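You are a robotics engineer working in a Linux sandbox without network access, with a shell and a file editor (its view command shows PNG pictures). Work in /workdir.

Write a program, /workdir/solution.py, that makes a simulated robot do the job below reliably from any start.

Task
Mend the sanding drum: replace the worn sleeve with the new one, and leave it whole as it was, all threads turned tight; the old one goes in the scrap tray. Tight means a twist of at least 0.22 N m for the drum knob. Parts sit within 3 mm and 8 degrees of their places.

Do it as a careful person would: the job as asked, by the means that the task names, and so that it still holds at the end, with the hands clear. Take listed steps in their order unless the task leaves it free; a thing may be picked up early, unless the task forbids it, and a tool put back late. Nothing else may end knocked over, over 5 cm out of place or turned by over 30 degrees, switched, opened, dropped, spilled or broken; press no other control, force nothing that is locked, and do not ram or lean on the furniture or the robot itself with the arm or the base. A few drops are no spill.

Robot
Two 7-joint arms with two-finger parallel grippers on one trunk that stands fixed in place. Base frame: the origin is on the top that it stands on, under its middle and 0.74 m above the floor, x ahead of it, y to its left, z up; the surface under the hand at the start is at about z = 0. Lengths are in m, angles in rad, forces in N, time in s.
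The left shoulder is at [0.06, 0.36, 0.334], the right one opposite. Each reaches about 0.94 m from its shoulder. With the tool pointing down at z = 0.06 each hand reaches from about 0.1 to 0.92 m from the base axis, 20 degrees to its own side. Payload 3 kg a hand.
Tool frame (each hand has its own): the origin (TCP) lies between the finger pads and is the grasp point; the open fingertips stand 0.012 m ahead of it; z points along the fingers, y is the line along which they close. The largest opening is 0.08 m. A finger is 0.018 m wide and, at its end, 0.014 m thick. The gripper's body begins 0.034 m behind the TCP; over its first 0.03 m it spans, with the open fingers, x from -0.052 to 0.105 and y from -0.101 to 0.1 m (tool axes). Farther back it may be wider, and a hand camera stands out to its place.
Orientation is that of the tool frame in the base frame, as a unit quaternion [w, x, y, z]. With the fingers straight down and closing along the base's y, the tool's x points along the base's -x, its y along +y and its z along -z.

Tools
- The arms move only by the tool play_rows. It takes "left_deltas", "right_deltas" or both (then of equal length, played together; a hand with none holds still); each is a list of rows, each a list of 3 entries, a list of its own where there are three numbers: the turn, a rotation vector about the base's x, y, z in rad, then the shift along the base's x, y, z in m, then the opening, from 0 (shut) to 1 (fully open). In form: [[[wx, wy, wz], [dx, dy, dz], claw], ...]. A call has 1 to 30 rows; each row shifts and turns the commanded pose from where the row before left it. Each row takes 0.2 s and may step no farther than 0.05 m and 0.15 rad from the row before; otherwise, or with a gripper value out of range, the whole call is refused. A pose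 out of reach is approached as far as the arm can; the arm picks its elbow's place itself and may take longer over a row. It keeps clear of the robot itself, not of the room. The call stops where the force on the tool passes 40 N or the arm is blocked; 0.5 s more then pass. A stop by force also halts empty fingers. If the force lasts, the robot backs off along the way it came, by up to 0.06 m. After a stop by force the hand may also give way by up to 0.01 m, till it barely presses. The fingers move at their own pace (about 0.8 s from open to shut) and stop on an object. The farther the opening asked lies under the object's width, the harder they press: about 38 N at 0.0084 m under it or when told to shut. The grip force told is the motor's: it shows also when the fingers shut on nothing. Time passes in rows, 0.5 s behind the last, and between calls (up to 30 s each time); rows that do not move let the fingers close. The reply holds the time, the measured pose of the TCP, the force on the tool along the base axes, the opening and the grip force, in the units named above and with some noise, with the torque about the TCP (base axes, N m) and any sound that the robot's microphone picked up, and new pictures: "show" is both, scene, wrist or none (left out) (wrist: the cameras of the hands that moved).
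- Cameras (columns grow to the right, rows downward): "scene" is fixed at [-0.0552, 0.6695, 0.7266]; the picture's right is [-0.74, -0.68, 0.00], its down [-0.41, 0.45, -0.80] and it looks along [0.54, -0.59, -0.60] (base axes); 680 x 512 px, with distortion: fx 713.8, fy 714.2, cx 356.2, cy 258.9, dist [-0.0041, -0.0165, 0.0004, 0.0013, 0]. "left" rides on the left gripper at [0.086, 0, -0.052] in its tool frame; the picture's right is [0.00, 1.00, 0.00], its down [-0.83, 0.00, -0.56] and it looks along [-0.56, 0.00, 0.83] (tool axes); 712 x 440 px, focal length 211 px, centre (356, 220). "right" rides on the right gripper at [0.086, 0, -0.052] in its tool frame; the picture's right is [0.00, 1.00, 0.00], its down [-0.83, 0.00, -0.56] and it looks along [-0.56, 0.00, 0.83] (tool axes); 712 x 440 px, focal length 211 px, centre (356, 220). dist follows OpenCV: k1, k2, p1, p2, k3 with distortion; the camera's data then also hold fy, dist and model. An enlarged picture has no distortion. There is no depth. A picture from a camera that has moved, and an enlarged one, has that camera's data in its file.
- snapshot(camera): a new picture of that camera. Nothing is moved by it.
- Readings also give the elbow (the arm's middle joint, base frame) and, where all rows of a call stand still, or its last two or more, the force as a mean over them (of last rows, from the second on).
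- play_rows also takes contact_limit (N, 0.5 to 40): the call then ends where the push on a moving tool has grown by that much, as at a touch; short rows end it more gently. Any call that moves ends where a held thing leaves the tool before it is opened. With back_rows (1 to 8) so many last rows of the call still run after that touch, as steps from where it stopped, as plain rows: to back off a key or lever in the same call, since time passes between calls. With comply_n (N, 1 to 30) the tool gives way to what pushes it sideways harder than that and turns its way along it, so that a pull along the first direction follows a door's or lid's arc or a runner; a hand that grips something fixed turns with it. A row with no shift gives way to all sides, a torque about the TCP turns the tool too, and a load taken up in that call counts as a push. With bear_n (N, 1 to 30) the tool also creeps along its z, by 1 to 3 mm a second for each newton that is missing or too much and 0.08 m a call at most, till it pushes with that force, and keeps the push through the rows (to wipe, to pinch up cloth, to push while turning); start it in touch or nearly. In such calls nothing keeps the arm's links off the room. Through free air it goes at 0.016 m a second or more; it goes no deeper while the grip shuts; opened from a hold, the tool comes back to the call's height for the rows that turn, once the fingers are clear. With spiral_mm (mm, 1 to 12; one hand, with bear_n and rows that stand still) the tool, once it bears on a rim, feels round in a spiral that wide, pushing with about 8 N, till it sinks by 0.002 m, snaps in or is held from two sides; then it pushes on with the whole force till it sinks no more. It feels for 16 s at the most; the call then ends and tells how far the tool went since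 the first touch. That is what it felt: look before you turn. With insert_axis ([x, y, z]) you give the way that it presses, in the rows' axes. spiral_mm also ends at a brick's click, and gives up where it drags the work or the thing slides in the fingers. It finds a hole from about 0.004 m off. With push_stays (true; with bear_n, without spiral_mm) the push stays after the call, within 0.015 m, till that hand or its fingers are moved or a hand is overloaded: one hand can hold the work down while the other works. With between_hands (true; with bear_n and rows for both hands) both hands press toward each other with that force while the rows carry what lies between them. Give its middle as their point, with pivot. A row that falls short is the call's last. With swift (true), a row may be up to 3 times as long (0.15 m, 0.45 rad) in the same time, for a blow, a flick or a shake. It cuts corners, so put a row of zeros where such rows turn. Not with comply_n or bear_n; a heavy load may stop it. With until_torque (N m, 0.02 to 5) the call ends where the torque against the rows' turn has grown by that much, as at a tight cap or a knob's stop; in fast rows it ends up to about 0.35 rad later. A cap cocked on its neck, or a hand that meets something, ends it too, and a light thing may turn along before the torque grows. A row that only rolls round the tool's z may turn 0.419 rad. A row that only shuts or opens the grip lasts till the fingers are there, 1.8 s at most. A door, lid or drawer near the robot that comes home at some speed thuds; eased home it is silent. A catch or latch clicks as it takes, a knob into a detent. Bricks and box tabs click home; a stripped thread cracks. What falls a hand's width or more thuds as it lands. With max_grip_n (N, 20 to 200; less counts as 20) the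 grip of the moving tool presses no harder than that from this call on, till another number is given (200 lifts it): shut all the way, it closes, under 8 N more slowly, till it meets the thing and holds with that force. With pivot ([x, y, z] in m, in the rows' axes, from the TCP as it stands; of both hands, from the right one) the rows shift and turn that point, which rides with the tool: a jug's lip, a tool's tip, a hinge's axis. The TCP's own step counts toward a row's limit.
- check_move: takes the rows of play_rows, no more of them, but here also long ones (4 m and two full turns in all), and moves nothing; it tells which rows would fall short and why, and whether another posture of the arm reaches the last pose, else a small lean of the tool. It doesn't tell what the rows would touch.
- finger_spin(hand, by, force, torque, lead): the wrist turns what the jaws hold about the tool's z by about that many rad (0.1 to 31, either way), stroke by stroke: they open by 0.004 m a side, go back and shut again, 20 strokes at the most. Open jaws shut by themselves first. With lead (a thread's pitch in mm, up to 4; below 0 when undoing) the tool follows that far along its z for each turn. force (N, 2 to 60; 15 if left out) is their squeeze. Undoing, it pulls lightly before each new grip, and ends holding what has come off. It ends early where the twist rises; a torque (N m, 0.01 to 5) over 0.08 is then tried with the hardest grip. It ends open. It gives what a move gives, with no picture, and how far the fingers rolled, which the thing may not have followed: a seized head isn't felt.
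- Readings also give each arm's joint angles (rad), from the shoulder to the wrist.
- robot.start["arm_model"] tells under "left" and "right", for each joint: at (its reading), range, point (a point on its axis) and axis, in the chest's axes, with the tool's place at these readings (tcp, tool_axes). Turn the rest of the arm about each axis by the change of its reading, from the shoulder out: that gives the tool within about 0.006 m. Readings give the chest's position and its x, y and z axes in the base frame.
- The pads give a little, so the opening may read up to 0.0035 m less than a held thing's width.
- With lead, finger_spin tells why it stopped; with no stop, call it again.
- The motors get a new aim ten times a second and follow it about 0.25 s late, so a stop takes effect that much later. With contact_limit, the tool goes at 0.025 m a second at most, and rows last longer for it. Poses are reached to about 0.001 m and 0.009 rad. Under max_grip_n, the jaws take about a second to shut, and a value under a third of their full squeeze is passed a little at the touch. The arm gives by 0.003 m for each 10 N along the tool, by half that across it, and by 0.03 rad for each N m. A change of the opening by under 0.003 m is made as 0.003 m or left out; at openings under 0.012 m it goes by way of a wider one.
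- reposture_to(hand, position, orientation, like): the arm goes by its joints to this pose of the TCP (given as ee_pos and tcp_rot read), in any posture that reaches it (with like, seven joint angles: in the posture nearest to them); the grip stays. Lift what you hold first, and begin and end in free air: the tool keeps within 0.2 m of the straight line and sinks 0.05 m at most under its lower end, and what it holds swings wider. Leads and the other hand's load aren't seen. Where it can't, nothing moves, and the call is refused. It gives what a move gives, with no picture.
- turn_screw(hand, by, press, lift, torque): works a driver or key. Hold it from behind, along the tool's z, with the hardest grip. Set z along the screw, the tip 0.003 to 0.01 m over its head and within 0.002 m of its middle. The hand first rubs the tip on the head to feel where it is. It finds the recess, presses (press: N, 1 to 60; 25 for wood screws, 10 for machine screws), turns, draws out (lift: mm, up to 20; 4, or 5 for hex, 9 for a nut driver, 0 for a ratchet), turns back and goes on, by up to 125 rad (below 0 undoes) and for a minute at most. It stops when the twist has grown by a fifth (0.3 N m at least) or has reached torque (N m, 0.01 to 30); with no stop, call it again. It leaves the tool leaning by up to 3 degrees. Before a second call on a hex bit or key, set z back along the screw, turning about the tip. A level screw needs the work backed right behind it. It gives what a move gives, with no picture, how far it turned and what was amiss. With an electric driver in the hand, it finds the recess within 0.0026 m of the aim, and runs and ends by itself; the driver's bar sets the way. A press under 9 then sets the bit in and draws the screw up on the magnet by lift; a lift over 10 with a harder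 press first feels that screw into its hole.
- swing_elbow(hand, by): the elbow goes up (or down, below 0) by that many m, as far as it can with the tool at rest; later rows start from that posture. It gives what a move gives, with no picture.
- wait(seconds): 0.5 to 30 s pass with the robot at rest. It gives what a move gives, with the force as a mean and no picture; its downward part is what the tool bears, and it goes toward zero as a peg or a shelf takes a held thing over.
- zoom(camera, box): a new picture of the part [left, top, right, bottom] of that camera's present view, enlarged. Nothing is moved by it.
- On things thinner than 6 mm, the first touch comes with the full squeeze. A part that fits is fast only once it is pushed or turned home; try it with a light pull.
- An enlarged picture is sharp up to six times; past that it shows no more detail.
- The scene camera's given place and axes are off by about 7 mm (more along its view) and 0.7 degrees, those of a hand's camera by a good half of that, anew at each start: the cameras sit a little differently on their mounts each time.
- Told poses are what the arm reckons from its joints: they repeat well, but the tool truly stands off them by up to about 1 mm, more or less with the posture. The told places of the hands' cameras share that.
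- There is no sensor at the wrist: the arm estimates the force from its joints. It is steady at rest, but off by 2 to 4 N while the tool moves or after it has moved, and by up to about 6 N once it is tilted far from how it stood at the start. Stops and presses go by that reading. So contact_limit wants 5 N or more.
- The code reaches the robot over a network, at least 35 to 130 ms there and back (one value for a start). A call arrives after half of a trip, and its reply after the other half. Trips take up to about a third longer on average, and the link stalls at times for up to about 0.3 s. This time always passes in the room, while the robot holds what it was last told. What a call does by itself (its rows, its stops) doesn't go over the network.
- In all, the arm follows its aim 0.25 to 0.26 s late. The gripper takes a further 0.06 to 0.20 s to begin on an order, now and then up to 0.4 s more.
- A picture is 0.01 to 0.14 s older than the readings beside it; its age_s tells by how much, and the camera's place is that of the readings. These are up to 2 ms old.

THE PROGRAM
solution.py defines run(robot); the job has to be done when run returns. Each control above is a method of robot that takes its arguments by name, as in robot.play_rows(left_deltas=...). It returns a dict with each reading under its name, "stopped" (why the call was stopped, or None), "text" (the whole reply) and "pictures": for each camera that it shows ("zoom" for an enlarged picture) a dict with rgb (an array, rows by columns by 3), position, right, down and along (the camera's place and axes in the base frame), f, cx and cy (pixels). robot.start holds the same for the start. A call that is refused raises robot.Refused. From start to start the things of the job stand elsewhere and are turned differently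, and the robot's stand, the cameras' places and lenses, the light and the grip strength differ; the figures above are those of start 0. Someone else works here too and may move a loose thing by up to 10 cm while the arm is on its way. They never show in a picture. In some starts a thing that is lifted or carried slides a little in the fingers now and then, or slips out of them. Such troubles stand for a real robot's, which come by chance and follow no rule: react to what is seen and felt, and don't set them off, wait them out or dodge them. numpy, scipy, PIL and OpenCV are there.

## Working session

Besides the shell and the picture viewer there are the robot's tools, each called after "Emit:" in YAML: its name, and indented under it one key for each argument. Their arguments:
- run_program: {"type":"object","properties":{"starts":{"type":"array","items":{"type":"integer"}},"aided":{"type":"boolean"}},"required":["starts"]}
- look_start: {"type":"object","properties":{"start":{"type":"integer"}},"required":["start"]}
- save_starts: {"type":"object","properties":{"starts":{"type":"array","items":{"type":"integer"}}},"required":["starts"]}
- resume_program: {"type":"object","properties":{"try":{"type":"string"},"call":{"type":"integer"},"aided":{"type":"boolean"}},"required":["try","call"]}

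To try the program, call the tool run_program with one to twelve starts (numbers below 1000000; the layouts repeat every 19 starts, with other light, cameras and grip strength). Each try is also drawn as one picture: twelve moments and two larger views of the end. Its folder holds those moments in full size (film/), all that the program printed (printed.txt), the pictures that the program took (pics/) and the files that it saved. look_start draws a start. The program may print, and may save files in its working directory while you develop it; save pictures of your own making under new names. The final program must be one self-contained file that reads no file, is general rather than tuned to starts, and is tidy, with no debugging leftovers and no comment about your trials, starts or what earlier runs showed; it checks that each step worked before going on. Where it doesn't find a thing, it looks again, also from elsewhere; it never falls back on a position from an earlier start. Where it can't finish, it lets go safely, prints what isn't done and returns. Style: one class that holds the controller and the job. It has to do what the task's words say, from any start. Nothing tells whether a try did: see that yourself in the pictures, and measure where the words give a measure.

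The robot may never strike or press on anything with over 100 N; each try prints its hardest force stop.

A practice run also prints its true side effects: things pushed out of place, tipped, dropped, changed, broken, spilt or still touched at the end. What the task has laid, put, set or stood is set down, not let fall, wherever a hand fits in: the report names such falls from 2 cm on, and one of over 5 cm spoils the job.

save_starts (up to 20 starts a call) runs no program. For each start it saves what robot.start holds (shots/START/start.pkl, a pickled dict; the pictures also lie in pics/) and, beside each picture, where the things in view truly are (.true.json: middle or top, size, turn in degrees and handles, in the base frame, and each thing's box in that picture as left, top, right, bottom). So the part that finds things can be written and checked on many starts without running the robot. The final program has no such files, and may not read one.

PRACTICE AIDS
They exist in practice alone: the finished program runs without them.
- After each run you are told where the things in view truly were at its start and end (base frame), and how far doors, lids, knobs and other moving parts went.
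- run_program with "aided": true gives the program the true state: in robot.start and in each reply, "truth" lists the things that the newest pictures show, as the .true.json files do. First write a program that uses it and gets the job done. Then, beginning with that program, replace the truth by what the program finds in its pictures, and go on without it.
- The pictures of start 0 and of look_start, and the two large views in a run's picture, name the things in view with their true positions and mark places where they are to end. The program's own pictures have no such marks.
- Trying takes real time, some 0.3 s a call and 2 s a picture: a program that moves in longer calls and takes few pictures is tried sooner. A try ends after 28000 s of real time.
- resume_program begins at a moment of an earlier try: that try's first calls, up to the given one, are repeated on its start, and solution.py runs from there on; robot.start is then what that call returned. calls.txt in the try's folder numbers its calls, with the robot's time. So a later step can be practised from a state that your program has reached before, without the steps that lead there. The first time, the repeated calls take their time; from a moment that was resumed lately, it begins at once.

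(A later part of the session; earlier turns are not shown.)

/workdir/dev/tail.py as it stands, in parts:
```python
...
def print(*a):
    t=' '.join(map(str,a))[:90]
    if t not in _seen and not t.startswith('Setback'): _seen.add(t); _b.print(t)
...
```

Emit:
run_program:
  starts: [4013,4014,4015,4016,4017,4018,4019,4020,4021,4022,4023,4024]

```text
start 4013: the program ran to its end; ended at 784 s after 358 calls; force stops 0; side effects: none; picture: runs/051_start4013/film.png
truly, at the start (base frame, m): sanding drum middle [0.274, 0.143, 0.075], turned -139.0 degrees; new sleeve middle [0.366, 0.205, 0.021], turned 34.0 degrees; clamp disc middle [0.274, 0.143, 0.132], turned -139.0 degrees; drum knob middle [0.274, 0.143, 0.154], turned -139.0 degrees; worn sleeve middle [0.274, 0.143, 0.09], turned -139.0 degrees; scrap tray top [0.353, -0.139, 0.004], turned 68.0 degrees; spares board middle [0.332, 0.362, 0.012], turned -80.0 degrees; leaflet middle [0.575, 0.018, 0.133], turned -86.0 degrees; scrap tray middle [0.353, -0.139, 0.018], turned -112.0 degrees
truly, at the end (base frame, m): sanding drum middle [0.275, 0.141, 0.075], turned -139.0 degrees; new sleeve middle [0.275, 0.142, 0.09], turned -178.0 degrees; clamp disc middle [0.275, 0.142, 0.132], turned -156.0 degrees; drum knob middle [0.275, 0.141, 0.154], turned -135.0 degrees; worn sleeve middle [0.355, -0.141, 0.042], turned -169.0 degrees; scrap tray top [0.353, -0.139, 0.004], turned 68.0 degrees; spares board middle [0.332, 0.362, 0.012], turned -80.0 degrees
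The drum is mended.

start 4014: the program ran to its end; ended at 831 s after 384 calls; force stops 0; side effects: none; picture: runs/051_start4014/film.png
truly, at the start (base frame, m): sanding drum middle [0.388, 0.079, 0.075], turned -102.0 degrees; new sleeve middle [0.387, 0.348, 0.047], turned 150.0 degrees; clamp disc middle [0.388, 0.079, 0.132], turned -102.0 degrees; drum knob middle [0.388, 0.079, 0.154], turned -102.0 degrees; worn sleeve middle [0.388, 0.079, 0.09], turned -102.0 degrees; scrap tray top [0.324, -0.197, 0.004], turned 69.0 degrees; spares board middle [0.313, 0.315, 0.012], turned -76.0 degrees; scrap tray middle [0.324, -0.197, 0.018], turned -111.0 degrees; leaflet middle [0.6, 0.061, 0.133], turned -89.0 degrees
truly, at the end (base frame, m): sanding drum middle [0.386, 0.079, 0.075], turned -102.0 degrees; new sleeve middle [0.386, 0.078, 0.09], turned 157.0 degrees; clamp disc middle [0.386, 0.078, 0.132], turned 44.0 degrees; drum knob middle [0.386, 0.079, 0.154], turned 141.0 degrees; worn sleeve middle [0.324, -0.195, 0.042], turned -160.0 degrees; scrap tray top [0.324, -0.197, 0.004], turned 69.0 degrees; spares board middle [0.313, 0.315, 0.012], turned -76.0 degrees
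Setback: the knob slipped out of the fingers
The drum is mended.

start 4015: the program ran to its end; ended at 856 s after 367 calls; force stops 0; side effects: none; picture: runs/051_start4015/film.png
truly, at the start (base frame, m): sanding drum middle [0.273, -0.043, 0.075], turned -135.0 degrees; new sleeve middle [0.483, 0.251, 0.021], turned 98.0 degrees; clamp disc middle [0.273, -0.043, 0.132], turned -135.0 degrees; drum knob middle [0.273, -0.043, 0.154], turned -135.0 degrees; worn sleeve middle [0.273, -0.043, 0.09], turned -135.0 degrees; scrap tray top [0.354, -0.359, 0.004], turned 84.0 degrees; leaflet middle [0.6, -0.195, 0.133], turned -87.0 degrees; scrap tray middle [0.354, -0.359, 0.018], turned -96.0 degrees; spares board middle [0.344, 0.209, 0.012], turned -82.0 degrees
truly, at the end (base frame, m): sanding drum middle [0.271, -0.044, 0.075], turned -135.0 degrees; new sleeve middle [0.271, -0.043, 0.09], turned -38.0 degrees; clamp disc middle [0.272, -0.044, 0.132], turned 134.0 degrees; drum knob middle [0.271, -0.044, 0.154], turned 89.0 degrees; worn sleeve middle [0.366, -0.337, 0.042], turned 90.0 degrees; scrap tray top [0.355, -0.361, 0.004], turned 84.0 degrees; scrap tray middle [0.355, -0.361, 0.018], turned -96.0 degrees
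Setback: the clamp disc slipped out of the fingers
The drum is mended.

start 4016: the program ran to its end; ended at 851 s after 380 calls; force stops 0; side effects: none; picture: runs/051_start4016/film.png
truly, at the start (base frame, m): sanding drum middle [0.274, 0.002, 0.075], turned -114.0 degrees; new sleeve middle [0.314, 0.285, 0.047], turned -149.0 degrees; clamp disc middle [0.274, 0.002, 0.132], turned -114.0 degrees; drum knob middle [0.274, 0.002, 0.154], turned -114.0 degrees; worn sleeve middle [0.274, 0.002, 0.09], turned -114.0 degrees; scrap tray top [0.266, -0.315, 0.004], turned 85.0 degrees; spares board middle [0.253, 0.264, 0.012], turned -92.0 degrees; leaflet middle [0.535, -0.031, 0.133], turned -90.0 degrees; scrap tray middle [0.266, -0.315, 0.018], turned -95.0 degrees
truly, at the end (base frame, m): sanding drum middle [0.275, 0.001, 0.075], turned -115.0 degrees; new sleeve middle [0.275, 0.001, 0.09], turned -24.0 degrees; clamp disc middle [0.275, 0.001, 0.132], turned 103.0 degrees; drum knob middle [0.275, 0.001, 0.154], turned -69.0 degrees; worn sleeve middle [0.272, -0.317, 0.042], turned -74.0 degrees; scrap tray top [0.266, -0.316, 0.004], turned 85.0 degrees; scrap tray middle [0.266, -0.316, 0.018], turned -95.0 degrees
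The drum is mended.

start 4017: the program ran to its end; ended at 814 s after 362 calls; force stops 0; side effects: none; picture: runs/051_start4017/film.png
truly, at the start (base frame, m): sanding drum middle [0.336, -0.021, 0.075], turned -111.0 degrees; new sleeve middle [0.399, 0.265, 0.047], turned -118.0 degrees; clamp disc middle [0.336, -0.021, 0.132], turned -111.0 degrees; drum knob middle [0.336, -0.021, 0.154], turned -111.0 degrees; worn sleeve middle [0.336, -0.021, 0.09], turned -111.0 degrees; scrap tray top [0.34, -0.226, 0.004], turned 106.0 degrees; scrap tray middle [0.34, -0.226, 0.018], turned -74.0 degrees; spares board middle [0.413, 0.269, 0.012], turned -107.0 degrees; leaflet middle [0.651, 0.067, 0.133], turned -92.0 degrees
truly, at the end (base frame, m): sanding drum middle [0.335, -0.023, 0.075], turned -111.0 degrees; new sleeve middle [0.335, -0.023, 0.09], turned -42.0 degrees; clamp disc middle [0.336, -0.023, 0.132], turned -69.0 degrees; drum knob middle [0.335, -0.023, 0.154], turned 19.0 degrees; worn sleeve middle [0.344, -0.227, 0.042], turned 81.0 degrees; scrap tray top [0.34, -0.226, 0.004], turned 106.0 degrees
The drum is mended.

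start 4018: the program ran to its end; ended at 796 s after 358 calls; force stops 0; side effects: none; picture: runs/051_start4018/film.png
truly, at the start (base frame, m): sanding drum middle [0.245, 0.001, 0.075], turned -104.0 degrees; new sleeve middle [0.393, 0.222, 0.047], turned -7.0 degrees; clamp disc middle [0.245, 0.001, 0.132], turned -104.0 degrees; drum knob middle [0.245, 0.001, 0.154], turned -104.0 degrees; worn sleeve middle [0.245, 0.001, 0.09], turned -104.0 degrees; scrap tray top [0.326, -0.218, 0.004], turned 77.0 degrees; leaflet middle [0.572, -0.003, 0.133], turned -85.0 degrees; scrap tray middle [0.326, -0.218, 0.018], turned -103.0 degrees; spares board middle [0.338, 0.231, 0.012], turned -88.0 degrees
truly, at the end (base frame, m): sanding drum middle [0.245, -0.003, 0.075], turned -104.0 degrees; new sleeve middle [0.245, -0.004, 0.09], turned -8.0 degrees; clamp disc middle [0.245, -0.004, 0.132], turned -172.0 degrees; drum knob middle [0.245, -0.003, 0.154], turned -50.0 degrees; worn sleeve middle [0.329, -0.219, 0.042], turned 99.0 degrees; scrap tray top [0.326, -0.218, 0.004], turned 77.0 degrees
The drum is mended.

start 4019: the program ran to its end; ended at 818 s after 382 calls; force stops 0; side effects: none; picture: runs/051_start4019/film.png
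truly, at the start (base frame, m): sanding drum middle [0.319, 0.012, 0.075], turned -85.0 degrees; new sleeve middle [0.345, 0.246, 0.047], turned 28.0 degrees; clamp disc middle [0.319, 0.012, 0.132], turned -85.0 degrees; drum knob middle [0.319, 0.012, 0.154], turned -85.0 degrees; worn sleeve middle [0.319, 0.012, 0.09], turned -85.0 degrees; scrap tray top [0.305, -0.278, 0.004], turned 76.0 degrees; spares board middle [0.312, 0.232, 0.012], turned -103.0 degrees; leaflet middle [0.574, 0.097, 0.133], turned -84.0 degrees; scrap tray middle [0.305, -0.278, 0.018], turned -104.0 degrees
truly, at the end (base frame, m): sanding drum middle [0.316, 0.014, 0.075], turned -85.0 degrees; new sleeve middle [0.316, 0.013, 0.09], turned -11.0 degrees; clamp disc middle [0.316, 0.014, 0.132], turned -9.0 degrees; drum knob middle [0.316, 0.014, 0.154], turned 26.0 degrees; worn sleeve middle [0.315, -0.257, 0.042], turned -67.0 degrees; scrap tray top [0.305, -0.279, 0.004], turned 76.0 degrees; scrap tray middle [0.305, -0.279, 0.018], turned -104.0 degrees
Setback: something is in the way to the clamp disc
The drum is mended.

start 4020: the program ran to its end; ended at 852 s after 381 calls; force stops 0; side effects: none; picture: runs/051_start4020/film.png
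truly, at the start (base frame, m): sanding drum middle [0.369, -0.077, 0.075], turned -58.0 degrees; new sleeve middle [0.366, 0.093, 0.021], turned -157.0 degrees; clamp disc middle [0.369, -0.077, 0.132], turned -58.0 degrees; drum knob middle [0.369, -0.077, 0.154], turned -58.0 degrees; worn sleeve middle [0.369, -0.077, 0.09], turned -58.0 degrees; scrap tray top [0.296, -0.313, 0.004], turned 78.0 degrees; leaflet middle [0.6, -0.007, 0.133], turned -90.0 degrees; spares board middle [0.301, 0.242, 0.012], turned -111.0 degrees; scrap tray middle [0.296, -0.313, 0.018], turned -102.0 degrees
truly, at the end (base frame, m): sanding drum middle [0.369, -0.079, 0.075], turned -58.0 degrees; new sleeve middle [0.369, -0.078, 0.09], turned -27.0 degrees; clamp disc middle [0.37, -0.079, 0.132], turned 28.0 degrees; drum knob middle [0.369, -0.079, 0.154], turned -110.0 degrees; worn sleeve middle [0.297, -0.312, 0.042], turned -49.0 degrees; scrap tray top [0.296, -0.314, 0.004], turned 78.0 degrees; scrap tray middle [0.296, -0.314, 0.018], turned -102.0 degrees
The drum is mended.

start 4021: the program ran to its end; ended at 873 s after 392 calls; force stops 0; side effects: none; picture: runs/051_start4021/film.png
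truly, at the start (base frame, m): sanding drum middle [0.235, 0.035, 0.075], turned -73.0 degrees; new sleeve middle [0.341, 0.091, 0.021], turned -127.0 degrees; clamp disc middle [0.235, 0.035, 0.132], turned -73.0 degrees; drum knob middle [0.235, 0.035, 0.154], turned -73.0 degrees; worn sleeve middle [0.235, 0.035, 0.09], turned -73.0 degrees; scrap tray top [0.333, -0.227, 0.004], turned 103.0 degrees; spares board middle [0.299, 0.284, 0.012], turned -96.0 degrees; leaflet middle [0.535, 0.069, 0.133], turned -92.0 degrees; scrap tray middle [0.333, -0.227, 0.018], turned -77.0 degrees
truly, at the end (base frame, m): sanding drum middle [0.233, 0.036, 0.075], turned -73.0 degrees; new sleeve middle [0.233, 0.036, 0.09], turned -12.0 degrees; clamp disc middle [0.233, 0.036, 0.132], turned -175.0 degrees; drum knob middle [0.233, 0.036, 0.154], turned -1.0 degrees; worn sleeve middle [0.333, -0.227, 0.042], turned -21.0 degrees; scrap tray top [0.333, -0.227, 0.004], turned 103.0 degrees; spares board middle [0.299, 0.284, 0.012], turned -96.0 degrees
Setback: the new sleeve was not where it was expected
The drum is mended.

start 4022: the program ran to its end; ended at 825 s after 392 calls; force stops 0; side effects: none; picture: runs/051_start4022/film.png
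truly, at the start (base frame, m): sanding drum middle [0.301, 0.018, 0.075], turned -25.0 degrees; new sleeve middle [0.349, 0.24, 0.047], turned -120.0 degrees; clamp disc middle [0.301, 0.018, 0.132], turned -25.0 degrees; drum knob middle [0.301, 0.018, 0.154], turned -25.0 degrees; worn sleeve middle [0.301, 0.018, 0.09], turned -25.0 degrees; scrap tray top [0.309, -0.229, 0.004], turned 54.0 degrees; spares board middle [0.339, 0.286, 0.012], turned -98.0 degrees; leaflet middle [0.568, 0.064, 0.133], turned -84.0 degrees; scrap tray middle [0.309, -0.229, 0.018], turned -126.0 degrees
truly, at the end (base frame, m): sanding drum middle [0.301, 0.017, 0.075], turned -26.0 degrees; new sleeve middle [0.301, 0.017, 0.09], turned 172.0 degrees; clamp disc middle [0.302, 0.016, 0.132], turned -154.0 degrees; drum knob middle [0.301, 0.017, 0.154], turned 26.0 degrees; worn sleeve middle [0.312, -0.228, 0.042], turned 0.0 degrees; scrap tray top [0.309, -0.229, 0.004], turned 54.0 degrees; spares board middle [0.339, 0.286, 0.012], turned -98.0 degrees
Setback: the clamp disc was not where it was expected
The drum is mended.

start 4023: the program ran to its end; ended at 764 s after 350 calls; force stops 0; side effects: none; picture: runs/051_start4023/film.png
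truly, at the start (base frame, m): sanding drum middle [0.328, -0.018, 0.075], turned -74.0 degrees; new sleeve middle [0.331, 0.235, 0.047], turned -171.0 degrees; clamp disc middle [0.328, -0.018, 0.132], turned -74.0 degrees; drum knob middle [0.328, -0.018, 0.154], turned -74.0 degrees; worn sleeve middle [0.328, -0.018, 0.09], turned -74.0 degrees; scrap tray top [0.341, -0.225, 0.004], turned 68.0 degrees; scrap tray middle [0.341, -0.225, 0.018], turned -112.0 degrees; leaflet middle [0.608, 0.035, 0.133], turned -87.0 degrees; spares board middle [0.343, 0.28, 0.012], turned -86.0 degrees
truly, at the end (base frame, m): sanding drum middle [0.328, -0.019, 0.075], turned -74.0 degrees; new sleeve middle [0.329, -0.019, 0.09], turned 61.0 degrees; clamp disc middle [0.329, -0.019, 0.132], turned 105.0 degrees; drum knob middle [0.328, -0.019, 0.154], turned -33.0 degrees; worn sleeve middle [0.339, -0.224, 0.042], turned -37.0 degrees; scrap tray top [0.341, -0.225, 0.004], turned 68.0 degrees
The drum is mended.

start 4024: the program ran to its end; ended at 796 s after 341 calls; force stops 0; side effects: none; picture: runs/051_start4024/film.png
truly, at the start (base frame, m): sanding drum middle [0.33, 0.007, 0.075], turned -121.0 degrees; new sleeve middle [0.319, 0.213, 0.047], turned 20.0 degrees; clamp disc middle [0.33, 0.007, 0.132], turned -121.0 degrees; drum knob middle [0.33, 0.007, 0.154], turned -121.0 degrees; worn sleeve middle [0.33, 0.007, 0.09], turned -121.0 degrees; scrap tray top [0.331, -0.221, 0.004], turned 76.0 degrees; scrap tray middle [0.331, -0.221, 0.018], turned -104.0 degrees; spares board middle [0.312, 0.268, 0.012], turned -91.0 degrees; leaflet middle [0.58, 0.082, 0.133], turned -88.0 degrees
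truly, at the end (base frame, m): sanding drum middle [0.329, 0.006, 0.075], turned -121.0 degrees; new sleeve middle [0.329, 0.005, 0.09], turned -71.0 degrees; clamp disc middle [0.329, 0.006, 0.132], turned 97.0 degrees; drum knob middle [0.329, 0.006, 0.154], turned -79.0 degrees; worn sleeve middle [0.331, -0.22, 0.042], turned 157.0 degrees; scrap tray top [0.331, -0.221, 0.004], turned 76.0 degrees
The drum is mended.
```

```bash
cd /workdir && ls runs/051_start4014 && head -c 1500 runs/051_start4014/calls.txt && echo ... && for d in runs/051_*; do echo "== $d"; grep -n "finger_spin" $d/calls.txt | tail -2 | cut -c1-420; done; cmp solution.py dev/main.py && echo same
```

```text
calls.txt
film
film.png
pics
printed.txt
solution.py
1 2.0 s play_rows
2 3.3 s reposture_to
3 4.9 s reposture_to
4 6.6 s reposture_to
5 8.0 s reposture_to
6 8.8 s play_rows
7 10.6 s play_rows
8 12.0 s reposture_to
9 13.2 s reposture_to
10 14.0 s play_rows
11 14.1 s snapshot
12 16.2 s play_rows
13 16.3 s snapshot
14 18.4 s play_rows
15 18.5 s snapshot
16 22.0 s reposture_to
17 23.3 s reposture_to
18 24.1 s play_rows
19 24.2 s snapshot
20 25.9 s play_rows
21 26.0 s zoom
22 26.7 s zoom
23 30.7 s reposture_to
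24 31.5 s play_rows
25 31.6 s zoom
26 33.8 s play_rows
27 33.9 s zoom
28 37.3 s reposture_to
29 38.1 s play_rows
30 38.2 s zoom
31 40.5 s play_rows
32 40.6 s zoom
33 43.6 s reposture_to
34 44.4 s play_rows
35 44.5 s zoom
36 46.8 s play_rows
37 46.9 s zoom
38 47.3 s zoom
39 49.3 s play_rows
40 50.9 s reposture_to
41 52.7 s reposture_to
42 54.6 s reposture_to
43 56.3 s reposture_to
44 57.1 s play_rows
45 58.7 s reposture_to
46 60.2 s reposture_to
47 61.9 s reposture_to
48 63.2 s reposture_to
49 64.4 s reposture_to
50 65.2 s play_rows
51 65.3 s snapshot
52 67.5 s play_rows
53 67.5 s snapshot
54 69.7 s play_rows
55 69.8 s snapshot
56 73.3 s reposture_to
57 74.1 s play_rows
58 74.2 s snapshot
59 76.0 s play_rows
60 76.0 s zoom
61 76.8 s zoom
62 78.9 s play_rows
63 79.0 s zoom
64 81.4 s play_rows
65 81.4 s zoom
66 84.9 s reposture_to
67 85.7 s play_rows
68 85.8 s zoom
69 88.1 s play_rows
70 88.2 s zoom
71 91.2 s reposture_to
72 92.0 s play_rows
73 92.1 s zoom
74 94.5 s play_rows
75 94.6 s zoom
76 95.0 s zoom
77 99.5 s reposture_to
7...
== runs/051_start4013
328:328 663.7 s finger_spin
341:341 762.2 s finger_spin
== runs/051_start4014
355:355 715.6 s finger_spin
369:369 812.8 s finger_spin
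== runs/051_start4015
334:334 731.4 s finger_spin
348:348 827.4 s finger_spin
== runs/051_start4016
348:348 727.7 s finger_spin
364:364 831.6 s finger_spin
== runs/051_start4017
326:326 690.0 s finger_spin
345:345 791.1 s finger_spin
== runs/051_start4018
317:317 673.0 s finger_spin
336:336 769.5 s finger_spin
== runs/051_start4019
350:350 701.8 s finger_spin
364:364 795.3 s finger_spin
== runs/051_start4020
352:352 741.7 s finger_spin
367:367 835.5 s finger_spin
== runs/051_start4021
361:361 759.0 s finger_spin
377:377 855.3 s finger_spin
== runs/051_start4022
363:363 710.2 s finger_spin
376:376 804.5 s finger_spin
== runs/051_start4023
320:320 653.0 s finger_spin
336:336 748.1 s finger_spin
== runs/051_start4024
312:312 681.5 s finger_spin
326:326 777.2 s finger_spin
same
```

View /workdir/runs/051_start4014/film.png

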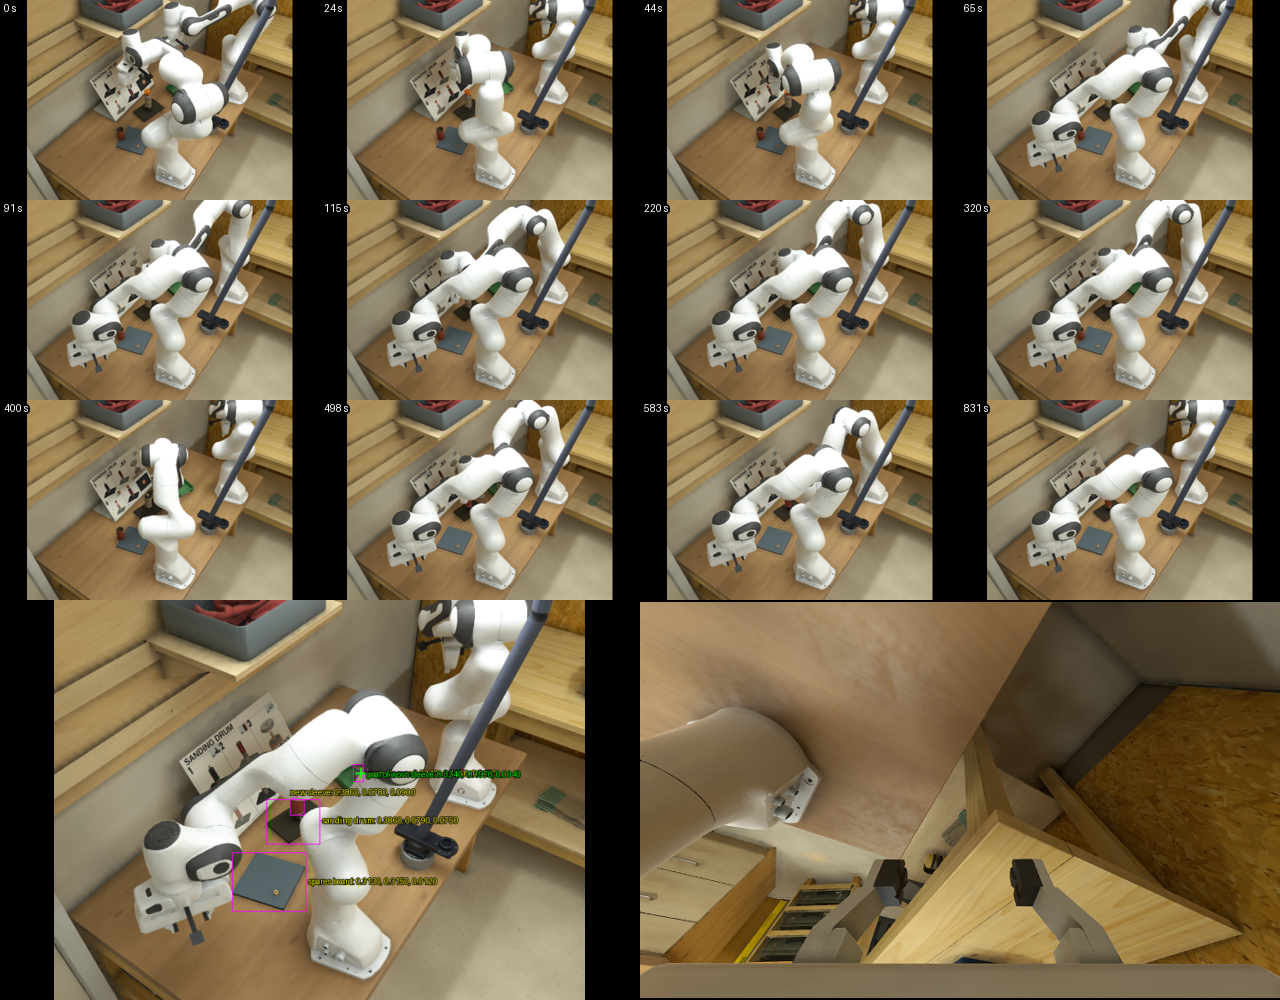

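View /workdir/runs/051_start4019/film.png

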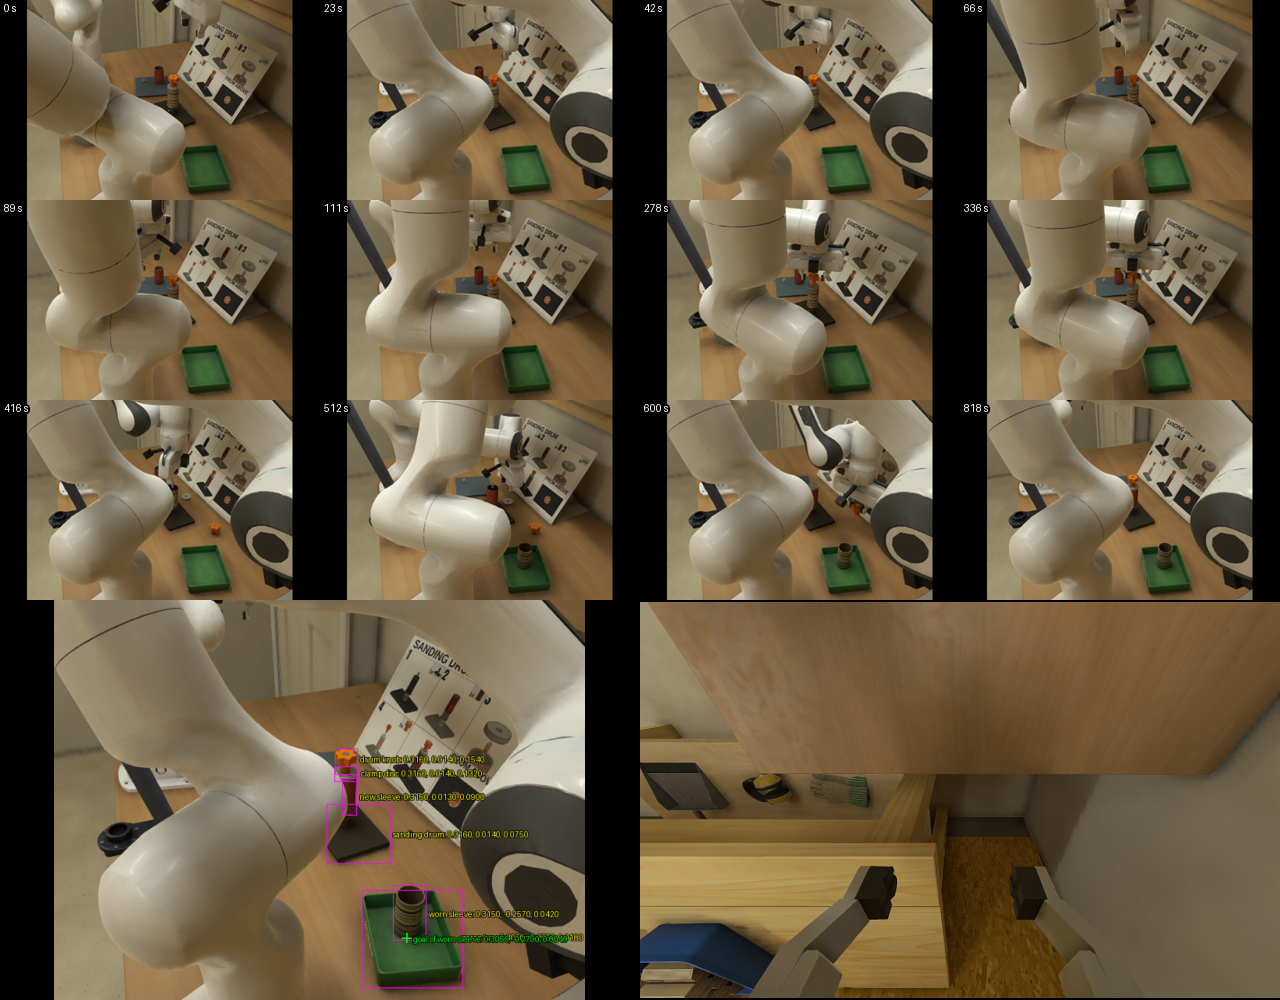

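```bash
cd /workdir && cp solution.py dev/final.py && cat > solution.py <<'EOF'
def run(robot):
    print(robot.start['text'])
EOF
```

```text
(no output)
```

Emit:
resume_program:
  try: "051_start4014"
  call: 369

```text
start 4014: the program ran to its end; ended at 813 s after 0 calls; force stops 0; side effects: none; picture: runs/052_start4014/film.png
truly, at the start (base frame, m): sanding drum middle [0.388, 0.079, 0.075], turned -102.0 degrees; new sleeve middle [0.387, 0.348, 0.047], turned 150.0 degrees; clamp disc middle [0.388, 0.079, 0.132], turned -102.0 degrees; drum knob middle [0.388, 0.079, 0.154], turned -102.0 degrees; worn sleeve middle [0.388, 0.079, 0.09], turned -102.0 degrees; scrap tray top [0.324, -0.197, 0.004], turned 69.0 degrees; spares board middle [0.313, 0.315, 0.012], turned -76.0 degrees; scrap tray middle [0.324, -0.197, 0.018], turned -111.0 degrees; leaflet middle [0.6, 0.061, 0.133], turned -89.0 degrees
truly, at the end (base frame, m): sanding drum middle [0.386, 0.079, 0.075], turned -102.0 degrees; new sleeve middle [0.386, 0.078, 0.09], turned 157.0 degrees; clamp disc middle [0.386, 0.078, 0.132], turned 44.0 degrees; drum knob middle [0.386, 0.079, 0.154], turned 141.0 degrees; worn sleeve middle [0.324, -0.195, 0.042], turned -160.0 degrees; scrap tray top [0.324, -0.197, 0.004], turned 69.0 degrees; leaflet middle [0.6, 0.061, 0.133], turned -89.0 degrees; spares board middle [0.313, 0.315, 0.012], turned -76.0 degrees; scrap tray middle [0.324, -0.197, 0.018], turned -111.0 degrees
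t: 812.8
left_ee_pos: [0.2506, 0.64, 0.2597]
left_tcp_rot: [-0.002, 0.261, 0.965, -0.001]
left_force: [1.5, -0.3, 0.8]
left_mean force: [1.34, -0.14, 0.88]
left_wrist_torque: [0.12, 0.13, 0.04]
left_grip_width: 0.0584
left_gripper_force: 0.1
left_joint angles: [-0.935, -0.564, -0.038, 2.817, -0.031, 0.892, -1.477]
left_elbow: [-0.0009, 0.2819, 0.645]
right_ee_pos: [0.3869, 0.0787, 0.165]
right_tcp_rot: [-0.003, -0.183, 0.983, 0.002]
right_force: [-0.7, 1.1, -0.4]
right_mean force: [-0.68, 1.24, -0.55]
right_wrist_torque: [-0.17, -0.07, 0.04]
right_grip_width: 0.0554
right_gripper_force: 0.1
right_joint angles: [0.702, 0.248, 0.229, 2.227, -0.079, 0.675, 0.614]
right_elbow: [0.167, -0.2459, 0.621]
chest position: [-0.0001, 0.0, 0.3339]
chest axes: [[1.0, 0.0, 0.0], [0.0, 1.0, 0.0], [0.0, 0.0, 1.0]]
fingers rolled: 19.059
strokes: 8
stopped: the twist at the wrist rose to the torque asked for
```

Emit:
resume_program:
  try: "051_start4019"
  call: 364

```text
start 4019: the program ran to its end; ended at 795 s after 0 calls; force stops 0; side effects: none; picture: runs/053_start4019/film.png
truly, at the start (base frame, m): sanding drum middle [0.319, 0.012, 0.075], turned -85.0 degrees; new sleeve middle [0.345, 0.246, 0.047], turned 28.0 degrees; clamp disc middle [0.319, 0.012, 0.132], turned -85.0 degrees; drum knob middle [0.319, 0.012, 0.154], turned -85.0 degrees; worn sleeve middle [0.319, 0.012, 0.09], turned -85.0 degrees; scrap tray top [0.305, -0.278, 0.004], turned 76.0 degrees; spares board middle [0.312, 0.232, 0.012], turned -103.0 degrees; leaflet middle [0.574, 0.097, 0.133], turned -84.0 degrees; scrap tray middle [0.305, -0.278, 0.018], turned -104.0 degrees
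truly, at the end (base frame, m): sanding drum middle [0.316, 0.014, 0.075], turned -85.0 degrees; new sleeve middle [0.316, 0.013, 0.09], turned -11.0 degrees; clamp disc middle [0.316, 0.014, 0.132], turned -9.0 degrees; drum knob middle [0.316, 0.014, 0.154], turned 26.0 degrees; worn sleeve middle [0.315, -0.257, 0.042], turned -67.0 degrees; scrap tray top [0.305, -0.279, 0.004], turned 76.0 degrees; spares board middle [0.312, 0.232, 0.012], turned -103.0 degrees; leaflet middle [0.574, 0.097, 0.133], turned -84.0 degrees; scrap tray middle [0.305, -0.279, 0.018], turned -104.0 degrees
t: 795.3
left_ee_pos: [0.3163, 0.0133, 0.1656]
left_tcp_rot: [-0.002, 0.998, 0.055, -0.003]
left_force: [0.5, 1.3, -0.1]
left_mean force: [0.55, 1.31, -0.16]
left_wrist_torque: [-0.21, -0.03, 0.12]
left_grip_width: 0.0558
left_gripper_force: 0.1
left_joint angles: [0.637, -0.044, 0.3, 2.618, 0.028, 0.574, -2.119]
left_elbow: [0.098, 0.302, 0.6531]
right_ee_pos: [0.2501, -0.64, 0.2603]
right_tcp_rot: [0.0, 0.708, 0.707, 0.0]
right_force: [0.1, -1.4, 1.1]
right_mean force: [0.15, -1.42, 1.19]
right_wrist_torque: [0.18, 0.0, 0.07]
right_grip_width: 0.058
right_gripper_force: 0.2
right_joint angles: [-0.956, -0.565, -0.019, 2.819, -0.012, 0.888, 0.609]
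right_elbow: [0.0009, -0.279, 0.6447]
chest position: [-0.0, -0.0001, 0.334]
chest axes: [[1.0, 0.0, 0.0], [0.0, 1.0, 0.0], [0.0, 0.0, 1.0]]
fingers rolled: 18.623
strokes: 8
stopped: the twist at the wrist rose to the torque asked for
```

```bash
cd /workdir && cp dev/final.py solution.py && cmp solution.py runs/051_start4014/solution.py && echo "identical to the file of the last batch" && python3 -c "import ast;ast.parse(open('solution.py').read())" && wc -l solution.py && grep -nE "truth|open\(|pickle|import os" solution.py; cat runs/051_*/printed.txt | sort | uniq -c
```

```text
identical to the file of the last batch
1207 solution.py
      1 Setback: something is in the way to the clamp disc
      1 Setback: the clamp disc slipped out of the fingers
      1 Setback: the clamp disc was not where it was expected
      1 Setback: the knob slipped out of the fingers
      1 Setback: the new sleeve was not where it was expected
     12 The drum is mended.
```

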